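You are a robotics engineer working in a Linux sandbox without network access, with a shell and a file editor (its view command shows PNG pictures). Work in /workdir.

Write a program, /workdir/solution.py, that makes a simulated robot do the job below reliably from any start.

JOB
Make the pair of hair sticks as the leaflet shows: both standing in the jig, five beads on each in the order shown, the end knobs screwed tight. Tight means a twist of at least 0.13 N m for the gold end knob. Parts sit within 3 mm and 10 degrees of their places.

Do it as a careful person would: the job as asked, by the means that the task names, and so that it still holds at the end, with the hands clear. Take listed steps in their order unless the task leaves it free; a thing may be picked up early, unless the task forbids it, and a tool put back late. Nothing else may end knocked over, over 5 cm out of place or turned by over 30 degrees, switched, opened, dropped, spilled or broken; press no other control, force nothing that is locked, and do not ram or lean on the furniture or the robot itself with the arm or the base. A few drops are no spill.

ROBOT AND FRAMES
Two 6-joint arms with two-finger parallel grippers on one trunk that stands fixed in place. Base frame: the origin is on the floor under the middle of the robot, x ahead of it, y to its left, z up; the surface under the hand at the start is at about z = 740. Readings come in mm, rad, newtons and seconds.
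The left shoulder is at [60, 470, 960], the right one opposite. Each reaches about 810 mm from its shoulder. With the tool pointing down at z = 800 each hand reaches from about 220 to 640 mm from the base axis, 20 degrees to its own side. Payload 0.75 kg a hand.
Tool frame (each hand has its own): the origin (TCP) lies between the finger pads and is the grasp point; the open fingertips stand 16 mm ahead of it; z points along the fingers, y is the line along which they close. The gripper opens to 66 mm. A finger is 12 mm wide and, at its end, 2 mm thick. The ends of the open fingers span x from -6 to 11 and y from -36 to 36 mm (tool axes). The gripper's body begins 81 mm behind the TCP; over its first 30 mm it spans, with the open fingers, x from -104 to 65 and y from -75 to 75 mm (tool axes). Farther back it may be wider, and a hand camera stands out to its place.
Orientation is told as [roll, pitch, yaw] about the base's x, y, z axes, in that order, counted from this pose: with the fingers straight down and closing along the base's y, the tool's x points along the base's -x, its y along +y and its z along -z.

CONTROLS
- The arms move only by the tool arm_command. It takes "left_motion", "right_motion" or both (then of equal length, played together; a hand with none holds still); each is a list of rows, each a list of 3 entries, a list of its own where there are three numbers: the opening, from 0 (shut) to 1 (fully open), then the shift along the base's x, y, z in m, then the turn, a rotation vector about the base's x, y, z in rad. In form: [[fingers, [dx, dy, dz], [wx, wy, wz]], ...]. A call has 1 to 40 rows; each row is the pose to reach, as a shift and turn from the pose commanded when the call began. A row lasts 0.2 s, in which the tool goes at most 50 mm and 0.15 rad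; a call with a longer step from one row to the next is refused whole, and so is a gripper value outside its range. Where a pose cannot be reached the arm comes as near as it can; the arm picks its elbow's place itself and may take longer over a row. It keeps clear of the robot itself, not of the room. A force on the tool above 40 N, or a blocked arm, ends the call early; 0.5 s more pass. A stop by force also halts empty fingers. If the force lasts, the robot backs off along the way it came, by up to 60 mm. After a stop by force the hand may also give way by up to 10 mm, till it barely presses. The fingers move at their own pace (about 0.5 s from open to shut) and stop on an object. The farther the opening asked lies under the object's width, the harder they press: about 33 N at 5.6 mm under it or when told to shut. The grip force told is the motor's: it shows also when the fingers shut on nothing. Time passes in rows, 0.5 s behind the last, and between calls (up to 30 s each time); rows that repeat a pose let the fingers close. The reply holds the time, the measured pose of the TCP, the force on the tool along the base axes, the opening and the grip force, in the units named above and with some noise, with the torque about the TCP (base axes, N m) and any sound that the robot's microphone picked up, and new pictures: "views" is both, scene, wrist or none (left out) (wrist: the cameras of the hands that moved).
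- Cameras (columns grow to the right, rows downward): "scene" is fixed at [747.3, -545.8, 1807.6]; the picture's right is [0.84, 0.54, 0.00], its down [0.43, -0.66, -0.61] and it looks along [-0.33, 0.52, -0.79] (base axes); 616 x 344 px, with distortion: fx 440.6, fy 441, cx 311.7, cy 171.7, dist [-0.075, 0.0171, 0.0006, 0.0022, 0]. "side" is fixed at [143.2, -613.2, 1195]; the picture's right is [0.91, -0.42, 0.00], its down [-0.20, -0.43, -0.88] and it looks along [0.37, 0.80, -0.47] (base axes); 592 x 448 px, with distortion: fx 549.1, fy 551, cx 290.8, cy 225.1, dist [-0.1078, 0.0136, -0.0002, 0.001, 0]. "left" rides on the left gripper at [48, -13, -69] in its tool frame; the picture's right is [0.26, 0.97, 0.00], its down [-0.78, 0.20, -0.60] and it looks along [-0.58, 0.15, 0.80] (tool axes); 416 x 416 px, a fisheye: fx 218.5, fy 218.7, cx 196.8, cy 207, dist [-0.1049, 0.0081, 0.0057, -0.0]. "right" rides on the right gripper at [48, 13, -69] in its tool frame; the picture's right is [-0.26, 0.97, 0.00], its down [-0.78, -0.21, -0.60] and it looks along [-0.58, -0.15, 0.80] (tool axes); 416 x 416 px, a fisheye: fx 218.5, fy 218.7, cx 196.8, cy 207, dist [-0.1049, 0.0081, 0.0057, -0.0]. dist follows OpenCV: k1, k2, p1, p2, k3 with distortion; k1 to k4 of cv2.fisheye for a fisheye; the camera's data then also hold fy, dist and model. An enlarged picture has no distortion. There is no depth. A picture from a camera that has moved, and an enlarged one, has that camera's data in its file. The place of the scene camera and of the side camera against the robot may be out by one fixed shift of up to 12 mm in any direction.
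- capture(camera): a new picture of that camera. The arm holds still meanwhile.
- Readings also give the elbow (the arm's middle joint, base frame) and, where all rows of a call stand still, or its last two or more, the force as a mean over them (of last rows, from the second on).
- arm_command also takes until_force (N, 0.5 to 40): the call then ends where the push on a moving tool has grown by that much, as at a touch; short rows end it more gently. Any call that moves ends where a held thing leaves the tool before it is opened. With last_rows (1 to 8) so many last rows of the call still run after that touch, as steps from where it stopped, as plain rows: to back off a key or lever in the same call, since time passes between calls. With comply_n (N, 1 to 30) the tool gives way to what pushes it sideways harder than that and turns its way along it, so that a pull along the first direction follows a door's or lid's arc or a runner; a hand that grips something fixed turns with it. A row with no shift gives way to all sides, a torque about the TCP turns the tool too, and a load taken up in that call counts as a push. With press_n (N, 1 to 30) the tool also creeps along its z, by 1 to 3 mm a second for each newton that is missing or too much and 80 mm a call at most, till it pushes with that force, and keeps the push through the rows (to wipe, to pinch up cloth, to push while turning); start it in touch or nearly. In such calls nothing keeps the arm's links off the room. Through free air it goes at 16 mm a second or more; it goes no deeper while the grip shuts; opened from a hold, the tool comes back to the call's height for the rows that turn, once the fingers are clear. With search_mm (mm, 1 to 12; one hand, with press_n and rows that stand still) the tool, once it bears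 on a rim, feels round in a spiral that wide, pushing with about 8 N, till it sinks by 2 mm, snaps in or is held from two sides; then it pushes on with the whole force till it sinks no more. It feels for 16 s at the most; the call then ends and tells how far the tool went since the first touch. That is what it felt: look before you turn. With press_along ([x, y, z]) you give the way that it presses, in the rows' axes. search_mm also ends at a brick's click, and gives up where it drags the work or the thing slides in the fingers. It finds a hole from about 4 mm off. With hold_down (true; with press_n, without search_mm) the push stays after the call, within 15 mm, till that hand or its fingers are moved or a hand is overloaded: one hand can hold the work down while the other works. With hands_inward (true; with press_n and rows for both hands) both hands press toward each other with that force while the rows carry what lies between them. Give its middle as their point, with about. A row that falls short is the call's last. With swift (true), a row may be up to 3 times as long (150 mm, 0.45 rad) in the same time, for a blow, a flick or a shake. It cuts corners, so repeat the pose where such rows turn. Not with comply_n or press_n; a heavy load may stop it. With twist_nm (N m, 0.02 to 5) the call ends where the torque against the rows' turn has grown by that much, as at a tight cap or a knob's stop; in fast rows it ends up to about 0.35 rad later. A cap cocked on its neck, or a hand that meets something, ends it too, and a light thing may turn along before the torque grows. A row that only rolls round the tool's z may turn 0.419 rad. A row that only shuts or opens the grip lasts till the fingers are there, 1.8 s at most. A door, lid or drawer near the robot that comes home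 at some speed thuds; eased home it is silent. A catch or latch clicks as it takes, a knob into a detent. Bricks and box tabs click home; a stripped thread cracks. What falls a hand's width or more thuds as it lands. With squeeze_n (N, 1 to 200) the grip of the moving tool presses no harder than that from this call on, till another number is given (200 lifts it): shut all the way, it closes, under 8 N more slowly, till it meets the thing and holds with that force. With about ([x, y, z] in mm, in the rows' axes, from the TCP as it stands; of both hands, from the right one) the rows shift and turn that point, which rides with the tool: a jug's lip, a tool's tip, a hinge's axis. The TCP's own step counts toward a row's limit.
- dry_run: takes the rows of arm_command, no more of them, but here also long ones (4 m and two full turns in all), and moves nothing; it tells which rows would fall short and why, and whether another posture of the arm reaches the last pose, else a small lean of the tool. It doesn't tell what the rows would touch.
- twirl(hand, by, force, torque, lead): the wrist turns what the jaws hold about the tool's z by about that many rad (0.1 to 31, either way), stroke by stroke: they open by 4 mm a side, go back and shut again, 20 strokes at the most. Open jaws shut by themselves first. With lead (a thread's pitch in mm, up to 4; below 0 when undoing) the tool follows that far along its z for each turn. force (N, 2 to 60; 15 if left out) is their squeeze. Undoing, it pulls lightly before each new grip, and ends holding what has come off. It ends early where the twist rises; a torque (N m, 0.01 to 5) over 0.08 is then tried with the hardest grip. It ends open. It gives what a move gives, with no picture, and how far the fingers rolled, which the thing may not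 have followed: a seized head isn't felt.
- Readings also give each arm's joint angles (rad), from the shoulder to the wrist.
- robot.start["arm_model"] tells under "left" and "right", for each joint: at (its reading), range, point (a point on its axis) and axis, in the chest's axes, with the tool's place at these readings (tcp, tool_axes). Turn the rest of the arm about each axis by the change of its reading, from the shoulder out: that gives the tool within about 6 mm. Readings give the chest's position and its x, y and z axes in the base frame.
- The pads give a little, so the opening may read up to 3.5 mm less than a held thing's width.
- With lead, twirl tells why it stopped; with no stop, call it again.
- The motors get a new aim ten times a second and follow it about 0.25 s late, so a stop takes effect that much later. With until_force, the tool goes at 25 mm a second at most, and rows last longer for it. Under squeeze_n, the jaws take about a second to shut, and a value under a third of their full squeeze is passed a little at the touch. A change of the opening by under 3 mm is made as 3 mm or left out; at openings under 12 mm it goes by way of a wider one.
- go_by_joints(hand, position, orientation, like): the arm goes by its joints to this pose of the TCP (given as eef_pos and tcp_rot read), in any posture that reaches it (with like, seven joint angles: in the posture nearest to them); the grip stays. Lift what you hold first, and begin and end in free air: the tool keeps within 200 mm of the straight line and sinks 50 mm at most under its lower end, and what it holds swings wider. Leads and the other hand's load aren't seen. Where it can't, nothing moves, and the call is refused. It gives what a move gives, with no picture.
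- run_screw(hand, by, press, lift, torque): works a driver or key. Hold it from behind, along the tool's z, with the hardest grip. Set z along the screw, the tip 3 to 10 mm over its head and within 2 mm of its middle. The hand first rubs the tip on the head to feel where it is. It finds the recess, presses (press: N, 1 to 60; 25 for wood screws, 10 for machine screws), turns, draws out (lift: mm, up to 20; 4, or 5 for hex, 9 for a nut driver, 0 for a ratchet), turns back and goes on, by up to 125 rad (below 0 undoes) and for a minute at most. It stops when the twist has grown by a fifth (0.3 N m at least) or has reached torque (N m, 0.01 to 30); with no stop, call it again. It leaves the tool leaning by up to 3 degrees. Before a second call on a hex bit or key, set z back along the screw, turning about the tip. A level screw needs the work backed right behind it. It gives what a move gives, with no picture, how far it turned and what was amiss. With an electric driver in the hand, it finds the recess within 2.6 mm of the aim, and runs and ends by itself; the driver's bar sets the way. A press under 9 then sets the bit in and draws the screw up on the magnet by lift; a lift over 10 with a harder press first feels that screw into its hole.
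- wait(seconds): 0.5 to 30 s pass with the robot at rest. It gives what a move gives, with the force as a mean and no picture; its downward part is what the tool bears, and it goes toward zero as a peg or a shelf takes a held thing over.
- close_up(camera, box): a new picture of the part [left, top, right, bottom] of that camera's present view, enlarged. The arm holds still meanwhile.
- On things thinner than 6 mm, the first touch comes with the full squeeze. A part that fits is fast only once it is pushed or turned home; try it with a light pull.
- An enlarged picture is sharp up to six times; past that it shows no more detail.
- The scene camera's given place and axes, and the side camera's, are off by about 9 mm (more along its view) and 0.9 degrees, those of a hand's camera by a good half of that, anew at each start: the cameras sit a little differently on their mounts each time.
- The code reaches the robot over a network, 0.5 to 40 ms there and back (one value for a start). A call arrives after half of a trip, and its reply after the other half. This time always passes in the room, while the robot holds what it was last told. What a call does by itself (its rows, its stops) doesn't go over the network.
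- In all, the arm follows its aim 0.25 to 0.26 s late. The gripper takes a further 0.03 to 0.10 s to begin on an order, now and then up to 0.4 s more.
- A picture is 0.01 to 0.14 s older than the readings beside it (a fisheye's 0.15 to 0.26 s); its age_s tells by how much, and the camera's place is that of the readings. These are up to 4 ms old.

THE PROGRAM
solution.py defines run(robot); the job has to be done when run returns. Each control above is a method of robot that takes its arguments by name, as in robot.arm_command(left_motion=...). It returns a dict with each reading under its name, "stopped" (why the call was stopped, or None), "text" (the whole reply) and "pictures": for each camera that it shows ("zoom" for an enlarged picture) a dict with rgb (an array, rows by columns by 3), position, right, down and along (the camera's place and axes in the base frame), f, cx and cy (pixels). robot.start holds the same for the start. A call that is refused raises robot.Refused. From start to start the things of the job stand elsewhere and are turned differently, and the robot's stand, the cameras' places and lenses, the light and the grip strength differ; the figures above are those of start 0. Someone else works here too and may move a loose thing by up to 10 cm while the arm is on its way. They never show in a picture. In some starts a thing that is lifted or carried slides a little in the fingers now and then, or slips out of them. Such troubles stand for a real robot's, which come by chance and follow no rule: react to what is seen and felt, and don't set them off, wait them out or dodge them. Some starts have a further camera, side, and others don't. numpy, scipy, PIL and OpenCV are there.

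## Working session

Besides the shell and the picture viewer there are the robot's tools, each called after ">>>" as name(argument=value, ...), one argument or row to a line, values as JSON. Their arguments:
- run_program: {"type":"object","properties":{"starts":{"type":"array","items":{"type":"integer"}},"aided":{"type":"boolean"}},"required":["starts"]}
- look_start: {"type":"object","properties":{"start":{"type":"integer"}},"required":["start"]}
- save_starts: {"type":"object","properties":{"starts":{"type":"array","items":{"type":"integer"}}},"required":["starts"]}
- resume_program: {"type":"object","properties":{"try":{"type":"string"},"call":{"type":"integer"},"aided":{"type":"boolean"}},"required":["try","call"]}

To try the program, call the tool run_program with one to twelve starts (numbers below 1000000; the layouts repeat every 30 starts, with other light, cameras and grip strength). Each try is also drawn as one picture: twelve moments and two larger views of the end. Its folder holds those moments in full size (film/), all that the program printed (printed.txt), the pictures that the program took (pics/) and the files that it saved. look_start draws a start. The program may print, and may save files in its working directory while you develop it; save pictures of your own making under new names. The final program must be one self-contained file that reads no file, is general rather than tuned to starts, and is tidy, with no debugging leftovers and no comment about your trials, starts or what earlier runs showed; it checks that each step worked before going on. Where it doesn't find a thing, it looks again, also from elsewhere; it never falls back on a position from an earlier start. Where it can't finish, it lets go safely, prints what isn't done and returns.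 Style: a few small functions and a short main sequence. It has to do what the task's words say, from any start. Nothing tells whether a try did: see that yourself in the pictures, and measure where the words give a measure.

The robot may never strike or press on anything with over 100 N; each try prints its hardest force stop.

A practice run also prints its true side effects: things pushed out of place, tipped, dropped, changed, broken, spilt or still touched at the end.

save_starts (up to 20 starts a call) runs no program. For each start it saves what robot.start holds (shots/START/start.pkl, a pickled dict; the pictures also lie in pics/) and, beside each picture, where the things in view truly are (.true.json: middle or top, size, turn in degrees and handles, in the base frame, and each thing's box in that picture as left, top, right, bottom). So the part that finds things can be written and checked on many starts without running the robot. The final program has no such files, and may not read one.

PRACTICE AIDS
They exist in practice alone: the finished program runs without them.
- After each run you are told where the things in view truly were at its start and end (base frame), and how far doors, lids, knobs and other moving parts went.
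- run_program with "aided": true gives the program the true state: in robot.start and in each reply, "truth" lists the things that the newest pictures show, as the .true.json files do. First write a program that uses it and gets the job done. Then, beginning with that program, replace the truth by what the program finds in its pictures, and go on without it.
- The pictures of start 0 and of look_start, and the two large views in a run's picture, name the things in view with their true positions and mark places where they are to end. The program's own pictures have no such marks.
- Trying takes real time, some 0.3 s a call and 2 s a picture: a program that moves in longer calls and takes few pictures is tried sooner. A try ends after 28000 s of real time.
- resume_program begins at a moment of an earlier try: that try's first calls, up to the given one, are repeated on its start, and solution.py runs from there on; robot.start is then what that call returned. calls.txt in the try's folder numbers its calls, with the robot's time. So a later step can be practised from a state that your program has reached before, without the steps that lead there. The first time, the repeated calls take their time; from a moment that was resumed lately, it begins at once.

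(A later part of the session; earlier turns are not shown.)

```bash
cd /workdir; cat dev/core.py
```

```text
import itertools
from collections import namedtuple
from contextlib import suppress

import cv2
import numpy as np
from scipy.optimize import least_squares
from scipy.spatial.transform import Rotation

# Lengths are in mm and angles in rad, in the base frame unless said otherwise.
X, Y, Z = np.eye(3)
TABLE = 740.0
FINGERTIP = 16.0            # from the TCP to the ends of the fingers
FULL_OPENING = 66.0
WRIST_REACH = 601.0         # from the shoulder to the wrist, with the elbow still bent a little
FIELD_OF_VIEW = 1.08         # from the axis of a hand camera to the rim of its picture
FRICTION = np.array([2.2, 4.0, 7.5, 2.7, 4.0, 3.3]) / 1000   # how far each joint trails its aim
SHOULDER_FRICTION, SHOULDER_DROOP = 33e-6, 58e-6             # for each mm that the hand is held out
# Boxes round the fingers (three, which widen with the opening), their rail, the camera, the bracket and the wrist.
HAND = np.array([[(-10, -8, 0), (10, 8, 16)], [(-19, -20, -22), (19, 20, 0)], [(-28, -30, -75), (28, 30, -22)],
                 [(-32, -78, -100), (32, 78, -73)], [(20, -28, -95), (66, 28, -62)],
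                 [(-112, -26, -138), (-30, 26, -90)], [(-45, -45, -230), (45, 45, -98)]], float)
FINGERS = np.array([[-Y, Y]] * 3 + [[0 * Y, 0 * Y]] * 4)
BOX_GRID = np.array(list(itertools.product(np.linspace(0, 1, 5), repeat=3)))[:, None]
SHELF = np.array([126.0, 0.0, -112.0])      # from a shoulder to the upper front edge of the shelf that bears the arms
TRIM_STEP = np.repeat([4.0, 0.02], 3)


class Trouble(Exception):
    """A step has not worked."""


# ---------------------------------------------------------------- geometry

def unit(v):
    v = np.asarray(v, float)
    return v / np.linalg.norm(v, axis=-1, keepdims=True)


def length(v):
    return float(np.linalg.norm(v))


def turn(vector):
    return cv2.Rodrigues(np.asarray(vector, float))[0]


def turn_between(start, end):
    return Rotation.from_matrix(end @ start.T).as_rotvec()


def aligning(start, end):
    """The least turn that takes one direction to another."""
    return Rotation.align_vectors([end], [start])[0].as_matrix()


def between(start, end, step, angle):
    """Evenly spaced poses from one pose to another, the first left out."""
    shift, swing = end[0] - start[0], turn_between(start[1], end[1])
    count = int(max(length(shift) / step, length(swing) / angle)) + 1
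    return [(start[0] + shift * share, turn(swing * share) @ start[1]) for share in np.arange(1, count + 1) / count]


def nearest_rotation(matrix):
    u, _, vt = np.linalg.svd(matrix)
    return u @ vt


def level(heading):
    return np.array([np.cos(heading), np.sin(heading), 0.0])


def wrapped(angle):
    return (angle + np.pi) % (2 * np.pi) - np.pi


def heading_of(v):
    return float(np.arctan2(v[1], v[0]))


def attitude(heading, lean=0.0):
    """Tool axes with the fingers down, leaning towards the heading, and the camera behind them."""
    return turn(Z * heading) @ turn(-Y * lean) @ np.diag([-1.0, 1.0, -1.0])


class View:
    """A picture, with the true places of its camera and of the tool that carries it."""

    def __init__(self, picture, tool, mount):
        self.picture, self.rgb, self.tool = picture, picture["rgb"], tool
        self.origin, self.axes = tool[0] + tool[1] @ mount[0], tool[1] @ mount[1]
        self.focal = np.array([picture["f"], picture.get("fy", picture["f"])])
        self.middle = np.array([picture["cx"], picture["cy"]])
        self.fisheye = picture["dist"] if picture.get("model") == "fisheye" else None

    def bend(self, angle):
        return 1 + sum(k * angle ** (2 * i + 2) for i, k in enumerate(self.fisheye))

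    def project(self, points):
        local = (np.asarray(points, float) - self.origin) @ self.axes
        across, along = local[..., :2], local[..., 2:]
        if self.fisheye is None:
            return across / np.maximum(along, 1e-3) * self.focal + self.middle
        radius = np.linalg.norm(across, axis=-1, keepdims=True) + 1e-9
        angle = np.minimum(np.arctan2(radius, along), 1.7)
        return across / radius * angle * self.bend(angle) * self.focal + self.middle

    def rays(self, pixels):
        across = (np.asarray(pixels, float) - self.middle) / self.focal
        radius = np.linalg.norm(across, axis=-1, keepdims=True) + 1e-9
        angle = np.arctan(radius)
        if self.fisheye is not None:
            for _ in range(20):
                angle = radius / self.bend(angle)
        return np.concatenate([across / radius * np.sin(angle), np.cos(angle)], -1) @ self.axes.T

    def scale(self, point):
        """Pixels to the mm at a point."""
        return np.linalg.norm(self.project(point + np.eye(3)) - self.project(point), 2)

    def shows(self, points, margin=0):
        pixels = self.project(points)
        inside = np.all((pixels > margin) & (pixels < np.array(self.rgb.shape[1::-1]) - 1 - margin), axis=-1)
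        return inside & (unit(points - self.origin) @ self.axes[:, 2] > np.cos(FIELD_OF_VIEW))

    def at_height(self, pixels, z):
        rays = self.rays(pixels)
        return self.origin + rays * (z - self.origin[2]) / rays[..., 2:]

    def to_tool(self, points):
        return (points - self.tool[0]) @ self.tool[1]

    def from_tool(self, points):
        return self.tool[0] + points @ self.tool[1].T


def triangulate(sights, leeway=0.012):
    """The point nearest to the rays of all (view, pixel) pairs; none may miss it by more than the leeway (rad)."""
    across = [np.eye(3) - np.outer(ray, ray) for ray in (view.rays(pixel) for view, pixel in sights)]
    point = np.linalg.solve(sum(across), sum(a @ view.origin for a, (view, _) in zip(across, sights)))
    if max(length(a @ unit(point - view.origin)) for a, (view, _) in zip(across, sights)) > leeway:
        raise Trouble("the pictures do not agree")
    return point


# ---------------------------------------------------------------- arms

class Arm:
    """One arm, moved in true poses: the offsets and the friction of its joints are allowed for."""

    JOINTS = [0, 1, 3, 4, 5, 6]

    def __init__(self, robot, side):
        self.robot, self.side = robot, side
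        start, model = robot.start, robot.start["arm_model"][side]
        chest, origin = np.array(start["chest axes"]).T, np.array(start["chest position"])
        self.zero, self.limits, points, axes = (
            np.array(model[key])[self.JOINTS] for key in ("at", "range", "point", "axis"))
        self.points, self.axes = origin + points @ chest.T, unit(axes @ chest.T)
        self.home = origin + chest @ model["tcp"], nearest_rotation(chest @ np.array(model["tool_axes"]).T)
        self.shoulder = self.points[1]
        self.hand_length = length(self.home[0] - self.points[4])
        self.offsets = np.zeros(6)      # true joint angles less the readings
        self.trim = np.zeros(6)         # shift and turn that the aim needs beyond friction and droop
        self.shift = np.zeros(3)        # from the arm's own reckoning to the frame that both arms share
        self.slant = 0.0                # how far the hand is turned from its usual heading, to see things anew
        self.lens = start["pictures"][side]
        self.camera_shift = np.zeros(3)
        self.take(start)
        self.aim = self.aim_for(self.joints, 0.6 * np.eye(6)[1])
        self.opening, self.taken_at = self.width, None
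        position, axes = self.forward(self.joints)
        self.told_mount = self.mount = (
            (self.lens["position"] - position) @ axes, axes.T @ self.camera_axes(self.lens))

    def take(self, reply):
        """Notes a reply; the coarse joint readings are refined by the tool's reading."""
        self.reply = reply
        rough = np.array(reply[self.side + "_joint angles"])[self.JOINTS]
        position, axes, jacobian, _ = self.chain(rough)
        read = Rotation.from_euler("xyz", reply[self.side + "_tcp_rot"]).as_matrix() @ attitude(0)
        miss = np.r_[reply[self.side + "_eef_pos"] + self.shift - position, turn_between(axes, read)]
        weights = np.repeat([0.005, 0.4], 3)
        self.joints = rough + np.linalg.lstsq(np.vstack([jacobian * weights[:, None], np.eye(6)]),
                                              np.r_[miss * weights, np.zeros(6)], rcond=None)[0]
        self.width = reply[self.side + "_gripper_width"]
        self.force = np.array(reply[self.side + "_wrist_force"])
        return reply

    def chain(self, joints):
        """The tool's position and axes, its Jacobian, and a point on each joint."""
        rotation, shift, axes, points = np.eye(3), self.shift, [], []
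        for axis, point, angle in zip(self.axes, self.points, joints - self.zero):
            axes.append(rotation @ axis)
            points.append(rotation @ point + shift)
            step = turn(axis * angle)
            rotation, shift = rotation @ step, shift + rotation @ (point - step @ point)
        position = rotation @ self.home[0] + shift
        return position, rotation @ self.home[1], np.c_[np.cross(axes, position - points), axes].T, points

    def forward(self, joints):
        return self.chain(joints)[:2]

    def inverse(self, position, rotation, near):
        joints = np.array(near, float)
        for _ in range(60):
            at, axes, jacobian, _ = self.chain(joints)
            step = np.linalg.lstsq(jacobian, np.r_[position - at, turn_between(axes, rotation)], rcond=None)[0]
            joints += step * min(1.0, 0.2 / (abs(step).max() + 1e-12))
            if abs(step).max() < 1e-6:
                return joints
        raise Trouble(f"the {self.side} arm cannot reach {np.round(position)}")

    @property
    def pose(self):
        return self.forward(self.joints + self.offsets)

    @property
    def position(self):
        return self.pose[0]

    @property
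    def rotation(self):
        return self.pose[1]

    def displace(self, shift):
        self.shift, self.aim = self.shift + shift, (self.aim[0] + shift, self.aim[1])

    def heading_to(self, point):
        return heading_of(point - self.shoulder)

    def reaches(self, position, rotation, margin=0.0):
        wrist = position - self.hand_length * rotation[:, 2]
        return 200 < length(wrist - self.shoulder) < WRIST_REACH - margin

    def aim_for(self, joints, ways):
        """The pose to command so that joints that turn these ways come to these readings."""
        position, axes = self.forward(joints)
        lever = length((position - 120 * axes[:, 2] - self.shoulder)[:2])
        lead = ways * FRICTION
        lead[1] += lever * (ways[1] * SHOULDER_FRICTION - SHOULDER_DROOP)
        position, axes = self.forward(joints + lead)
        return position + self.trim[:3], turn(self.trim[3:]) @ axes

    def send(self, aims, **options):
        """Plays one row for each aim, and more where a step would be too long."""
        steps = []
        for aim in aims:
            steps += between(steps[-1] if steps else self.aim, aim, 45.0, 0.14)
        for first in range(0, len(steps), 40):
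            rows = [[min(1.0, self.opening / FULL_OPENING), ((position - self.aim[0]) / 1000).tolist(),
                     turn_between(self.aim[1], axes).tolist()] for position, axes in steps[first:first + 40]]
            self.take(self.robot.arm_command(**{self.side + "_motion": rows}, **options))
            self.aim = steps[first:first + 40][-1]
            if self.reply["stopped"] or "out of reach" in self.reply["text"]:
                self.aim = self.aim_for(self.joints, np.zeros(6))
                if "twist_nm" in options and any(why in str(self.reply["stopped"]) for why in ("torque", "left the tool")):
                    return
                raise Trouble(f"the {self.side} arm was stopped: {self.reply['stopped'] or 'out of reach'}")

    def follow(self, path, learn=0.5, **options):
        """Leads the joints along a path of true angles, then eases off so that they stay there."""
        path, aims, ways = np.array(path) - self.offsets, [], np.zeros(6)
        for last, joints in zip([self.joints, *path], path):
            ways = np.clip(ways + (joints - last) / 0.001, -1, 1)
            aims.append(self.aim_for(joints, ways))
        self.send(aims + [aims[-1]] * 2 + [self.aim_for(path[-1], np.zeros(6))] * 3, **options)
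        (wanted, wanted_axes), (position, axes) = self.forward(path[-1]), self.forward(self.joints)
        self.trim += learn * np.clip(np.r_[wanted - position, turn_between(axes, wanted_axes)],
                                     -TRIM_STEP, TRIM_STEP)

    def route(self, poses, step):
        """Joint angles along straight lines from here through the poses."""
        path = [self.joints + self.offsets]
        for start, end in zip([self.pose, *poses], poses):
            for position, axes in between(start, end, step, min(0.12, step / 100)):
                path.append(self.inverse(position, axes, path[-1]))
        if not self.within_limits(np.array(path[1:])):
            raise Trouble(f"the way of the {self.side} arm passes a joint's stop")
        return path[1:]

    def posture(self, position, rotation, play=0.0):
        """The joint angles for a pose, with the elbow up, the wrist bent and some mm of play; None if there are none."""
        if not self.reaches(position, rotation, 7.0 + play):
            return None
        outward = self.heading_to(position)
        roll = wrapped(heading_of(rotation[:, 1]) - np.pi / 2 - outward)
        try:
            joints = self.inverse(position, rotation, [-outward, 0.4, 1.6, 0, 1.1, roll])
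            if joints[4] < 0:
                joints = self.inverse(position, rotation, joints * [1, 1, 1, 1, -1, 1] + [0, 0, 0, np.pi, 0, np.pi])
        except Trouble:
            return None
        joints = wrapped(joints)
        margin = 0.06 + play / 100
        return joints if joints[4] > 0.1 + margin and abs(joints[3]) < 2.1 - margin and self.within_limits(joints, margin) else None

    def within_limits(self, joints, margin=0.03):
        return bool(np.all((self.limits[:, 0] + margin < joints) & (joints < self.limits[:, 1] - margin)))

    def clearance(self, joints, opening, obstacles):
        """The least distance from the hand and the forearm to the shelf and to some balls (x, y, z, radius)."""
        position, axes, _, (_, _, elbow, _, wrist, _) = self.chain(joints)
        local = (obstacles[:, :3] - position) @ axes
        boxes = HAND + FINGERS * opening / 2
        gaps = np.linalg.norm(local[:, None] - np.clip(local[:, None], boxes[:, 0], boxes[:, 1]), axis=-1).min(axis=1)
        share = np.clip((obstacles[:, :3] - wrist) @ (elbow - wrist) / length(elbow - wrist) ** 2, 0, 1)
        forearm = np.linalg.norm(obstacles[:, :3] - wrist - share[:, None] * (elbow - wrist), axis=1) - 45
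        hand = position + (boxes[:, 0] + BOX_GRID * (boxes[:, 1] - boxes[:, 0])) @ axes.T
        shelf = (hand - self.shoulder - SHELF)[..., ::2].max(axis=-1).min()
        return float(np.min(np.minimum(gaps, forearm) - obstacles[:, 3], initial=shelf))

    def ways_to(self, goal):
        """Paths of the joints to a pose: up, across and down, ever higher and ever farther drawn back."""
        for height, back in itertools.product((TABLE + 65, TABLE + 160, TABLE + 245), (0, 90, 180)):
            ends = [(np.r_[place[:2], max(place[2], height)], axes) for place, axes in (self.pose, goal)]
            vias = [*between(self.pose, ends[0], 60, 1), *((place - back * X, axes) for place, axes in ends),
                    ends[1], *between(ends[1], goal, 60, 1)]
            stops = [self.joints + self.offsets, *(joints for via in vias if (joints := self.posture(*via)) is not None)]
            path = np.vstack([np.linspace(a, b, int(abs(b - a).max() / 0.06 + 1.9))[1:] for a, b in zip(stops, stops[1:])]
                             + [stops[-1]])
            if min(self.forward(joints)[0][2] for joints in path) > min(self.position[2], goal[0][2], TABLE + 65) - 8:
                yield path

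    def travel(self, position, rotation, obstacles):
        """Goes to a pose in free air, by the first way that has room enough, or else by the roomiest."""
        goal = self.posture(position, rotation)
        if goal is None:
            raise Trouble(f"the {self.side} arm cannot reach {np.round(position)}")
        if 0 < self.opening < self.width - 6:
            self.grip(self.opening)
        opening = max(self.width, self.opening)
        at_start, at_goal = (self.clearance(joints, opening, obstacles) for joints in (self.joints + self.offsets, goal))
        best, most = None, min(at_start - 3, 1.0)
        for path in self.ways_to((position, rotation)):
            room = min(self.clearance(joints, opening, obstacles) for joints in path)
            if room > most:
                best, most = path, room
            if most > min(13.0, at_start, max(3.0, at_goal)) - 1:
                break
        if best is None:
            raise Trouble(f"the {self.side} arm finds no free way to {np.round(position)}")
        self.follow(best)

    def move(self, *poses, step=30.0, **options):
        self.follow(self.route(poses, step), **options)

    def approach(self, position, rotation, within=0.7, run_up=12 * Z, tries=5):
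        """Comes to a pose from a little way off, over again until it lies on the line of the run-up."""
        for attempt in range(tries):
            self.move((position + run_up, rotation), learn=0.0)
            self.move((position, rotation), step=3.0, learn=1 / (1.3 + attempt))
            miss = self.position - position
            if length(np.cross(miss, unit(run_up))) < within and abs(miss @ unit(run_up)) < 2.5 * within:
                return

    def dip(self, depth):
        """Lowers the hand by the shoulder alone; at the shoulder's height that is straight down, and it does not veer."""
        joints, lever = self.joints + self.offsets, length(self.position - self.shoulder)
        self.follow([joints + np.eye(6)[1] * part / lever for part in np.linspace(0, depth, int(depth) + 1)[1:]], learn=0.0)

    def grip(self, opening, **options):
        self.opening = max(0.0, opening)
        self.send([self.aim] * 3, **options)

    @staticmethod
    def camera_axes(picture):
        return nearest_rotation(np.array([picture["right"], picture["down"], picture["along"]]).T)

    def joints_in(self, picture, near):
        """The joint readings that a picture was taken with."""
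        axes = self.camera_axes(picture) @ self.told_mount[1].T
        return self.inverse(picture["position"] + self.shift - self.camera_shift - axes @ self.told_mount[0], axes, near)

    def view_of(self, picture, joints):
        return View(picture, self.forward(joints + self.offsets), self.mount)

    def look(self):
        picture = self.robot.capture(camera=self.side)["pictures"][self.side]
        return self.view_of(picture, self.joints_in(picture, self.joints))

    def look_closely(self, point, radius):
        """An enlarged picture of what lies within the radius of a point."""
        wide = self.view_of(self.lens, self.joints)
        middle = wide.project(point)
        half = max(12.0, radius / length(point - wide.origin) * wide.focal[0])
        size = np.array(wide.rgb.shape[1::-1])
        low = np.clip(middle - half, 0, size - 2 * half)
        picture = self.robot.close_up(camera=self.side, box=[int(v) for v in (*low, *(low + 2 * half))])["pictures"]["zoom"]
        return self.view_of(picture, self.joints_in(picture, self.joints))


# ---------------------------------------------------------------- calibration

def steady_picture(views):
    """What all views of a hand camera share: the dark fingers on a light ground."""
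    return np.percentile([cv2.cvtColor(view.rgb, cv2.COLOR_RGB2GRAY) for view in views], 85, axis=0)


def matched_rays(views, facing):
    """Rows (view, view, ray, ray) for features seen twice, found in pictures redrawn to face one way."""
    steady = steady_picture(views)
    scenery = cv2.erode(np.uint8(steady > 0.5 * np.percentile(steady, 80)), np.ones((9, 9)))
    grid = np.stack([*np.meshgrid(*[np.arange(-450, 450) / 360] * 2), np.ones((900, 900))], -1) @ facing.T
    sift, features = cv2.SIFT_create(2000, contrastThreshold=0.015, enable_precise_upscale=True), []
    for view in views:
        pixels = view.project(view.origin + grid).astype(np.float32)
        grey = cv2.remap(cv2.cvtColor(view.rgb, cv2.COLOR_RGB2GRAY), pixels, None, cv2.INTER_CUBIC)
        points = sift.detect(grey, cv2.remap(scenery, pixels, None, cv2.INTER_NEAREST))
        points = list({point.pt: point for point in points}.values())
        for point in points:
            point.angle = 0.0
        if len(points) > 10:
            points, looks = sift.compute(grey, points)
            rays = unit([[(p.pt[0] - 450) / 360, (p.pt[1] - 450) / 360, 1] for p in points])
            features.append((views.index(view), rays @ facing.T @ view.axes, looks))
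    return [(i, j, *rays_i[best.queryIdx], *rays_j[best.trainIdx])
            for (i, rays_i, looks_i), (j, rays_j, looks_j) in itertools.combinations(features, 2)
            for best, second in cv2.BFMatcher().knnMatch(looks_i, looks_j, k=2)
            if best.distance < 0.7 * second.distance]


def fit_offsets(arm, shots):
    """Fits the joints' offsets and the camera's mount so that all shots (picture, joints) agree."""
    views = [arm.view_of(*shot) for shot in shots]
    pairs = np.reshape(matched_rays(views, attitude(0)) + matched_rays(views, attitude(0, 1.2)), (-1, 8))
    pairs = pairs[np.sum(pairs[:, 2:5] * pairs[:, 5:], axis=1) < np.cos(0.02)]
    first, second = pairs[:, :2].astype(int).T
    spread = np.r_[1e-4, 0.002, 0.002, 0.06, 0.06, 0.06, [5.0] * 3, [0.008] * 3]

    def gaps(values):
        values = values * spread
        arm.offsets = values[:6]
        arm.mount = arm.told_mount[0] + values[6:9], turn(values[9:]) @ arm.told_mount[1]
        views = [arm.view_of(*shot) for shot in shots]
        origins, axes = np.array([v.origin for v in views]), np.array([v.axes for v in views])
        a = np.einsum("nij,nj->ni", axes[first], pairs[:, 2:5])
        b = np.einsum("nij,nj->ni", axes[second], pairs[:, 5:])
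        base = unit(origins[second] - origins[first])
        return np.sum(np.cross(a, b) * base, 1) / np.sqrt(np.sum(np.cross(a, base) ** 2 + np.cross(b, base) ** 2, 1))

    def misfit(values, scale):
        misses = gaps(values) / scale
        return np.r_[np.sign(misses) * np.sqrt(np.log1p(misses ** 2)), 4 * values]

    values = np.zeros(12)
    for scale in (0.02, 0.005, 0.0015):
        values = least_squares(misfit, values, args=(scale,), max_nfev=25).x
    return int(np.sum(abs(gaps(values)) < 0.002))


def survey(arm):
    """Takes a picture at each station; returns the shots (picture, joints)."""
    pictures, joints = [], []
    for pose in stations(arm):
        arm.move(pose)
        pictures.append(arm.look().picture)
        joints.append(arm.joints)
    poses = [arm.forward(j) for j in joints]
    fit = np.linalg.lstsq(np.vstack([np.c_[axes, np.eye(3)] for _, axes in poses]),
                          np.hstack([p["position"] - at for p, (at, _) in zip(pictures, poses)]), rcond=None)[0]
    arm.told_mount = arm.mount = (
        fit[:3], nearest_rotation(sum(axes.T @ arm.camera_axes(p) for p, (_, axes) in zip(pictures, poses))))
    arm.camera_shift = fit[3:]
    return [(picture, arm.joints_in(picture, near)) for picture, near in zip(pictures, joints)]


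def stations(arm):
    """Poses high over the table, turned and tilted every way, on the arm's own side."""
    side = np.sign(arm.shoulder[1])
    table = [(330, 330, 950, 0.0, 0.0, 0.0), (400, 380, 900, -0.7, 0.1, 0.3), (430, 300, 900, -1.4, -0.2, 0.0),
             (330, 260, 910, -0.9, 0.5, -0.3), (420, 220, 920, 0.5, 0.1, 0.35), (380, 150, 900, 0.0, 0.6, 0.0),
             (440, 90, 950, -0.6, 0.3, 0.0), (350, 80, 930, -1.5, 0.0, 0.25), (350, 90, 900, -0.7, 0.5, 0.2),
             (330, 130, 970, -0.3, -0.3, -0.2), (400, 130, 900, 0.4, 0.0, 0.0), (300, 200, 900, 0.1, 0.2, -0.35),
             (420, 200, 980, -0.4, 0.6, 0.3), (370, 250, 930, -0.5, 0.0, 0.0)]
    return [(np.array([x, side * y, z]), attitude(side * heading, lean) @ turn(X * side * roll))
            for x, y, z, heading, lean, roll in table]
```

```bash
cd /workdir; cat dev/vision.py
```

```text
# ---------------------------------------------------------------- outlines

def lathe(profile, sides=36):
    """Points on a body of revolution about z, from its (height, radius) pairs."""
    return np.array([radius * level(angle) + height * Z for height, radius in profile
                     for angle in np.arange(sides) * 2 * np.pi / sides])


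def slab(profile):
    """The corners of a body with oblong sections along z, from its (height, thickness, width) triples."""
    return np.array([(x * thickness / 2, y * width / 2, height)
                     for height, thickness, width in profile for x in (-1, 1) for y in (-1, 1)])


def outline(view, parts):
    """Points on the outline of some convex parts, and its outward normals in the picture."""
    facing = aligning(Z, sum(unit(part - view.origin).mean(0) for part in parts))

    def flat(points):
        local = (points - view.origin) @ facing
        return np.float32(local[:, :2] / local[:, 2:] * view.focal[0])

    hulls = [cv2.convexHull(flat(part), returnPoints=False)[:, 0] for part in parts]
    rings = [part[np.r_[hull, hull[0]]] for part, hull in zip(parts, hulls)]
    points, normals = [], []
    for ring in rings:
        run = np.r_[0, np.cumsum(np.linalg.norm(np.diff(unit(ring - view.origin), axis=0), axis=1))] * view.focal[0]
        rim, next_to = (np.column_stack([np.interp(np.arange(0.5, run[-1], 3.0) - back, run, ring[:, k])
                                         for k in range(3)]) for back in (0.0, 0.3))
        free = view.shows(rim, 4)
        for other in rings:
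            if other is not ring:
                contour = flat(other)
                free[free] = [cv2.pointPolygonTest(contour, p, True) < -1 for p in flat(rim[free]).tolist()]
        points.append(rim[free])
        normals.append(unit(view.project(rim[free]) - view.project(next_to[free])) @ [[0, -1], [1, 0]])
    return np.vstack(points), np.vstack(normals)


def colours(rgb):
    """The logarithms of brightness, of red to green and of blue to green."""
    red, green, blue = np.moveaxis(np.log(np.float32(rgb) + 20), -1, 0)
    return np.stack([(red + green + blue) / 3, red - green, blue - green], axis=-1)


def slopes(view, blur):
    """The gradients of a picture's colours against its grain, as an array (row, column, channel, xy)."""
    layers = colours(cv2.GaussianBlur(np.float32(view.rgb), (0, 0), blur))
    grain = 0.005 + 0.5 * np.exp(-layers[..., :1, None])
    return np.stack(np.gradient(layers, axis=(1, 0)), axis=-1) * blur / grain


def edge_strength(across, tint):
    """How much the colour changes outwards: in any way, or by losing the given tint."""
    return np.linalg.norm(across * (0.75, 1, 1), axis=-1) if tint is None else np.maximum(0, -across @ tint)


def likely_shifts(view, pixels, normals, reach, tint):
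    """The shifts in pixels, within reach, at which an outline agrees with the picture's edges, the best first."""
    field = slopes(view, 3.0)
    field = field / (np.linalg.norm(field, axis=(2, 3), keepdims=True) + (2.5 if tint is None else 8.0))
    field = np.pad(field, [(reach, reach), (reach, reach), (0, 0), (0, 0)])
    score = sum(edge_strength(field[row:row + 2 * reach + 1:2, column:column + 2 * reach + 1:2] @ normal, tint)
                ** (2 if tint is None else 1) for (column, row), normal in zip(np.rint(pixels).astype(int), normals))
    return [np.array(at[::-1]) * 2 - reach for at in peaks(score, -1.0, 5)]


def nearest_edges(field, pixels, normals, reach, tint):
    """How far along each normal the clearest edge lies, and how clear it is (0 to 1)."""
    steps = np.arange(-2 * reach, 2 * reach + 0.1, 0.25)
    places = np.float32(pixels[:, None] + steps[:, None] * normals[:, None])
    strength = edge_strength(sum(cv2.remap(field[..., k].copy(), places, None, cv2.INTER_CUBIC)
                                 * normals[:, None, None, k] for k in range(2)), tint)
    edges = strength * (strength >= np.roll(strength, 1, 1)) * (strength >= np.roll(strength, -1, 1))
    edges[:, [0, -1]] = 0
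    clear = edges ** 2 / (edges ** 2 + 4)
    best = np.argmax(clear * np.exp(-0.5 * (steps / reach) ** 2), axis=1)
    return np.column_stack([steps[best], clear[np.arange(len(best)), best]])


def fit_outline(view, parts, pose, reach, spread, tilt=0.0, within=np.inf, tint=None, marks=(), tries=1):
    """Fits convex parts to a picture's edges, from a guess at their pose that may be reach mm off.

    spread (mm along x, y, z) and tilt (rad about them) say how firmly the guess is held; only the
    outline within so many mm of the parts' origin counts. Returns the pose and the share found.
    """
    def placed(values):
        return pose[0] + values[:3] * spread, turn(values[3:] * tilt) @ pose[1]

    def rim(values, group):
        position, axes = placed(values)
        points, normals = outline(view, [position + part @ axes.T for part in group])
        near = np.linalg.norm(points - position, axis=1) < within
        return (points[near] - position) @ axes, view.project(points[near]), normals[near]

    def misses(values, own, pixels, normals, gaps):
        position, axes = placed(values)
        return np.sum((view.project(position + own @ axes.T) - pixels) * normals, axis=1) - gaps

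    def drawn(values, edges, weights, soft):
        return least_squares(lambda v: np.r_[weights * soft * np.arctan(misses(v, *edges) / soft) / 3, v], values).x

    def refined(values):
        for search in (max(5.0, 0.8 * scale), max(3.0, 0.4 * scale), 3.0, 2.0):
            rims = [(rim(values, parts), tint)] + [(rim(values, [mark]), None) for mark in marks]
            if min(len(own) for (own, _, _), _ in rims) < 4:
                return pose, 0.0
            gaps, clear = np.vstack([nearest_edges(field, *points[1:], search, shade) for points, shade in rims]).T
            edges = *map(np.vstack, zip(*(points for points, _ in rims))), gaps
            values = drawn(values, edges, clear, search / 2)
        return placed(values), float(np.mean(clear / (1 + (misses(values, *edges) / (1.3 + 0.1 * scale)) ** 4)))

    field, scale, first = slopes(view, 1.2), view.scale(pose[0]), rim(np.zeros(6), parts)
    if len(first[0]) < 4:
        return pose, 0.0
    return best_fit(refined(drawn(np.zeros(6), (*first, first[2] @ shift), 1.0, 50.0))
                    for shift in likely_shifts(view, *first[1:], int(reach * scale), tint)[:tries])


def best_fit(fits):
    return max(fits, key=lambda fit: fit[1])


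# ---------------------------------------------------------------- maps

MAP_STEP = 1.5
MAP = np.stack(np.meshgrid(np.arange(120, 760, MAP_STEP), np.arange(-480, 600, MAP_STEP), [0.0], indexing="ij"),
               axis=-1)[:, :, 0]


def plan_of(view, height):
    """The colours of a picture, redrawn as a map of the plane at that height; dark where it shows nothing."""
    points = MAP + height * Z
    seen = view.shows(points) & (unit(view.origin - points)[..., 2] > 0.55)
    return colours(cv2.remap(view.rgb, np.float32(view.project(points)), None, cv2.INTER_LINEAR) * seen[..., None])


def mean_around(plan, radius):
    steps = np.arange(-int(radius / MAP_STEP), int(radius / MAP_STEP) + 1) * MAP_STEP
    disc = np.float32(np.hypot(*np.meshgrid(steps, steps)) <= radius)
    return cv2.filter2D(plan, -1, disc / disc.sum())


def shifted(plan, offset):
    """The map as it is at that offset from each place."""
    return np.roll(plan, -np.rint(offset[:2] / MAP_STEP).astype(int), (0, 1))


def peaks(score, least, window=15):
    """The indices of a map's peaks, highest first."""
    tops = np.argwhere((score >= cv2.dilate(score, np.ones((window, window)))) & (score > least))
    return sorted(map(tuple, tops), key=lambda at: -score[at])


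def spots(view, height, radius, least=0.08):
    """(place, colour, colour around it) of the patches that differ from their ground on every side, clearest first."""
    plan = plan_of(view, height)
    inside, near = mean_around(plan, 0.75 * radius), mean_around(plan, 0.4 * radius)
    around = np.array([shifted(near, (radius + 7) * level(angle)) for angle in np.arange(12) * np.pi / 6])
    ground = np.median(around, axis=0)
    away = (inside - ground) / (np.linalg.norm(inside - ground, axis=-1, keepdims=True) + 1e-3)
    contrast = mean_around(np.sum((inside - around) * away, axis=-1).min(axis=0), 0.4 * radius)
    return [(MAP[at] + height * Z, inside[at], ground[at]) for at in peaks(contrast, least)]


def has_hue(colour, hue, leeway):
    """Whether a colour has about this hue; the hue None stands for white or grey."""
    if hue is None:
        return length(colour[1:]) < 0.8 * leeway
    return length(colour[1:]) > 0.2 and unit(colour[1:]) @ level(hue)[:2] > np.cos(leeway)


def colour_at(view, place, radius):
    """The usual colour within the radius of a place."""
    size = max(3, int(1.4 * radius * view.scale(place)))
    patch = cv2.getRectSubPix(view.rgb, (size, size), tuple(view.project(place)))
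    return np.median(colours(patch), axis=(0, 1))


def spill(view, parts, colour):
    """The share of a thin band outside some parts' outline that is nearer to their colour than to the ground's."""
    points, normals = outline(view, parts)
    if len(points) == 0:
        return 1.0
    pixels = view.project(points) + np.array([1.0, 7.0])[:, None, None] * view.scale(points[0]) * normals
    band, ground = colours(cv2.remap(view.rgb, np.float32(pixels), None, cv2.INTER_LINEAR, borderMode=cv2.BORDER_REPLICATE))
    to_thing, to_ground = (np.linalg.norm((band - other) * (0.3, 1, 1), axis=1) for other in (colour, np.median(ground, axis=0)))
    return float(np.mean(to_thing < 1.5 * to_ground))


def tint_of(hue):
    """Weights on the colours that set a thing of this hue off from grey, from wood and from shadows."""
    return None if hue is None else np.r_[0.1, level(hue)[:2]]
```

```bash
cd /workdir; ls runs | tail -50; ls runs/064_start170 | head -20; cat runs/064_start170/printed.txt | head -20; cat dev/ws.py; cat dev/e42.py; cat dev/dbg.py | head -60
```

```text
056_start105
057_start123
058_start114
059_start114
060_start120
060_start124
060_start125
060_start132
060_start134
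060_start137
060_start140
060_start145
060_start146
060_start147
060_start148
060_start149
061_start124
062_start137
063_start124
064_start153
064_start155
064_start156
064_start159
064_start163
064_start164
064_start167
064_start170
064_start171
064_start174
064_start175
064_start179
065_start170
066_start170
067_start170
068_start181
068_start182
068_start187
068_start188
068_start190
068_start191
068_start195
068_start196
068_start198
068_start199
068_start202
068_start203
069_start170
070_start182
070_start191
070_start202
K.pks
calls.txt
ck_0.pkl
ck_1.pkl
ck_10.pkl
ck_11.pkl
ck_12.pkl
ck_13.pkl
ck_14.pkl
ck_15.pkl
ck_2.pkl
ck_3.pkl
ck_4.pkl
ck_5.pkl
ck_6.pkl
ck_7.pkl
ck_8.pkl
ck_9.pkl
film
film.png
14 The end knob is seated, but the fingers slipped on it before they felt the full twist.
15 END 2383.0
def yaw(arm,tip):
    T=arm.robot.capture(camera='left')['truth']; out={}
    for t in T:
        if length((np.array(t['centre'])-tip)[:2])<12: out[t['name']]=t
    k=out.get('gold end knob',{}).get('yaw',np.nan); s=out.get('brown hair stick',{}).get('yaw',np.nan)
    return (k-s+180)%360-180
def turn_by(arm,g,tip,a0,a1,sq,pace=0.05):
    swing(arm,g,tip,a0,learn=0.4)
    if length(arm.position-swung(g,tip,a0)[0])>2: arm.approach(*swung(g,tip,a0))
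    arm.grip(0,squeeze_n=sq); arm.grip(0); f=arm.reply['left_grasp_force']
    swing(arm,g,tip,a1,pace,twist_nm=0.6); f2=arm.reply['left_grasp_force']
    let_go(arm); return f,f2,yaw(arm,tip)
def stairs(bench,pin):
    arm=bench.left; tip=bench.tip(pin)
    grip,reach=plan_strokes(bench,pin); arm.opening=30.
    arm.travel(grip[0]+35*Z,grip[1],bench.obstacles); arm.approach(*grip); r0=yaw(arm,tip); out=[]
    for sq,w in ((200,-1),(200,-1),(16,1),(16,1),(20,1),(23,1),(25,1),(27,1),(200,1),(200,1)):
        f,f2,r=turn_by(arm,grip,tip,0.2*w,-0.2*w,sq); out.append('%s%.0f/%.0f:%.0f'%('-' if w<0 else '',f,f2,(r-r0+180)%360-180))
    say('stairs',pin,r0,' '.join(out)); shift_by(arm,40*Z)
def main(robot):
    robot=Rec(robot); bench=Bench(robot); work(robot,bench)
    for t in robot.capture(camera='scene')['truth']: say('final',t['name'],t['centre'],t.get('tilt'))
    for pin in (0,1):
        try: stairs(bench,pin)
        except Trouble as t: say('stairs failed',t); return
    clear_hands(bench)
def yaw(arm,tip):
    T=arm.robot.capture(camera='left')['truth']; out={}
    for t in T:
        if length((np.array(t['centre'])-tip)[:2])<12: out[t['name']]=t
    k=out.get('gold end knob',{}).get('yaw',np.nan); s=out.get('brown hair stick',{}).get('yaw',np.nan)
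    return (k-s+180)%360-180
def turn_by(arm,g,tip,a0,a1,sq,pace=0.05):
    swing(arm,g,tip,a0,learn=0.4)
    if length(arm.position-swung(g,tip,a0)[0])>2: arm.approach(*swung(g,tip,a0))
    arm.grip(0,squeeze_n=sq); arm.grip(0); f=arm.reply['left_grasp_force']
    swing(arm,g,tip,a1,pace,twist_nm=0.6); z=arm.forward(arm.joints)[1][:,2]; t=arm.reply['left_ft_torque']@z/z[2]
    let_go(arm); return f,t,yaw(arm,tip)
def knob_over_bead(arm,held): return 0.0
def study(bench,pin):
    arm=bench.left
    start_knob(bench,pin); tip=bench.tip(pin)
    grip,reach=plan_strokes(bench,pin); arm.opening=30.
    arm.travel(grip[0]+35*Z,grip[1],bench.obstacles); arm.approach(*grip)
    last=[yaw(arm,tip)]; total=[0.]; say('caught at',last[0])
    def go(sq,ang,pace=0.05):
        f,t,r=turn_by(arm,grip,tip,ang/2,-ang/2,sq,pace)
        d=(last[0]-r+90)%360-90; total[0]+=d; last[0]=r
        say('STEP',pin,'sq %.0f ang %.1f tq %.2f rel %.0f moved %.0f total %.0f'%(f,ang,t,r,d,total[0])); return d
    while total[0]<1990:
        if not go(200,min(2*reach,np.radians(2000-total[0])),0.115)>3: break
    still=0
    for _ in range(14):
        still+=go(9,0.5)<2
        if still==2: break
    for sq in (13,16,19): go(sq,0.4)
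    go(200,-0.3); go(19,0.5)
    for sq in (22,25): go(sq,0.4)
    go(200,-0.3); go(25,0.5)
    for sq in (200,200,200): go(sq,0.4)
    go(200,-0.3); go(200,0.5); go(200,0.4)
    shift_by(arm,40*Z)
def main(robot):
    robot=Rec(robot); bench=Bench(robot); ROB[0]=robot; loud()
    for i,(name,*step) in enumerate(steps()):
        if i<4: say('===',i,robot.n); attempt(bench,*step)
    save('3',robot,bench)
    for pin in (0,1):
        say('===',14+pin,robot.n); attempt(bench,study,None,pin); save(str(14+pin),robot,bench)
import pickle, time
np.set_printoptions(precision=2, suppress=True, linewidth=200)
def truth(r,name): return [np.array(t['centre']) for t in r['truth'] if name in t['name']]
KEEP={}
KF=[]
def keep(name,obj):
    if not KF: KF.append(open('K.pks','wb'))
    KEEP.setdefault(name,[]).append(0); pickle.dump((name,obj),KF[0]); KF[0].flush()
def vd(v): return dict(picture=v.picture,tool=v.tool,mount=(v.to_tool(v.origin),v.tool[1].T@v.axes))
def dv(d): return View(d['picture'],d['tool'],d['mount'])
def dump(): say('cpu',time.process_time())
class FakeRobot:
    def __init__(s,start): s.start=start
def draw(view,parts,pose,im=None,k=2,col=(0,255,0)):
    if im is None: im=cv2.resize(view.rgb,None,fx=k,fy=k,interpolation=cv2.INTER_CUBIC)
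    pts,n=outline(view,[pose[0]+p@pose[1].T for p in parts])
    for p in view.project(pts): cv2.circle(im,tuple(int(round(a)) for a in ((p+.5)*k-.5)*16),int(10*k),col,-1,cv2.LINE_AA,4)
    return im
def sheet(ims,cols,size=None,out='/workdir/tmp/m.png'):
    size=size or 1600//cols
    ims=[cv2.resize(i,(size,size),interpolation=cv2.INTER_AREA) for i in ims]
    ims+=[ims[0]*0]*(-len(ims)%cols)
    cv2.imwrite(out,np.vstack([np.hstack(ims[i:i+cols]) for i in range(0,len(ims),cols)])[...,::-1])
def crop(im,c,h):
    return cv2.getRectSubPix(im,(int(2*h),int(2*h)),(float(c[0]),float(c[1])))
class Rec:
    """counts calls, logs them"""
    def __init__(s,robot,n=0,verbose=False):
        s.r=robot; s.n=n; s.t=0; s.start=robot.start; s.Refused=robot.Refused; s.verbose=verbose; s.log=open('log.txt','w'); s.last=robot.start
    def __getattr__(s,name):
        f=getattr(s.r,name)
        def g(**k):
            s.n+=1; r=f(**k); s.last=r; s.t=r.get('clock',s.t)
            s.log.write(f"--- {s.n} {name} { {a:(len(b) if 'motion' in a else b) for a,b in k.items()} }\n{r.get('text','')}\n"); s.log.flush()
            return r
        return g
import copy
def checkpoint(name,robot,arms,**more):
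    st=[{k:v for k,v in a.__dict__.items() if k!='robot'} for a in arms]
    pickle.dump((robot.n,st,more),open(f'ck_{name}.pkl','wb'))
def restore(robot,path):
    n,st,more=pickle.load(open(path,'rb')); robot=Rec(robot,n); arms=[]
    for d in st:
        a=Arm.__new__(Arm); a.__dict__.update(d); a.robot=robot; arms.append(a)
    return robot,arms,more
def run(robot):
    try: main(robot)
    finally: dump()
def snap(A,name,point=None,radius=25):
    v=A.look() if point is None else A.look_closely(point,radius)
    keep(name,vd(v)); return v
def fixed(robot,cam,name,box=None):
    r=robot.capture(camera=cam) if box is None else robot.close_up(camera=cam,box=box)
    keep(name,list(r['pictures'].values())[0]); return r
def note(name,view,parts,pose,share): keep('notes',(name,vd(view),parts,pose,share)); keep('fits',LASTFIT[0])
SAY=[]
def say(*a):
    if not SAY: SAY.append(open('say.txt','w'))
    _print(*[np.round(x,2) if isinstance(x,(float,np.floating)) else x for x in a],file=SAY[0],flush=True)
import builtins
```

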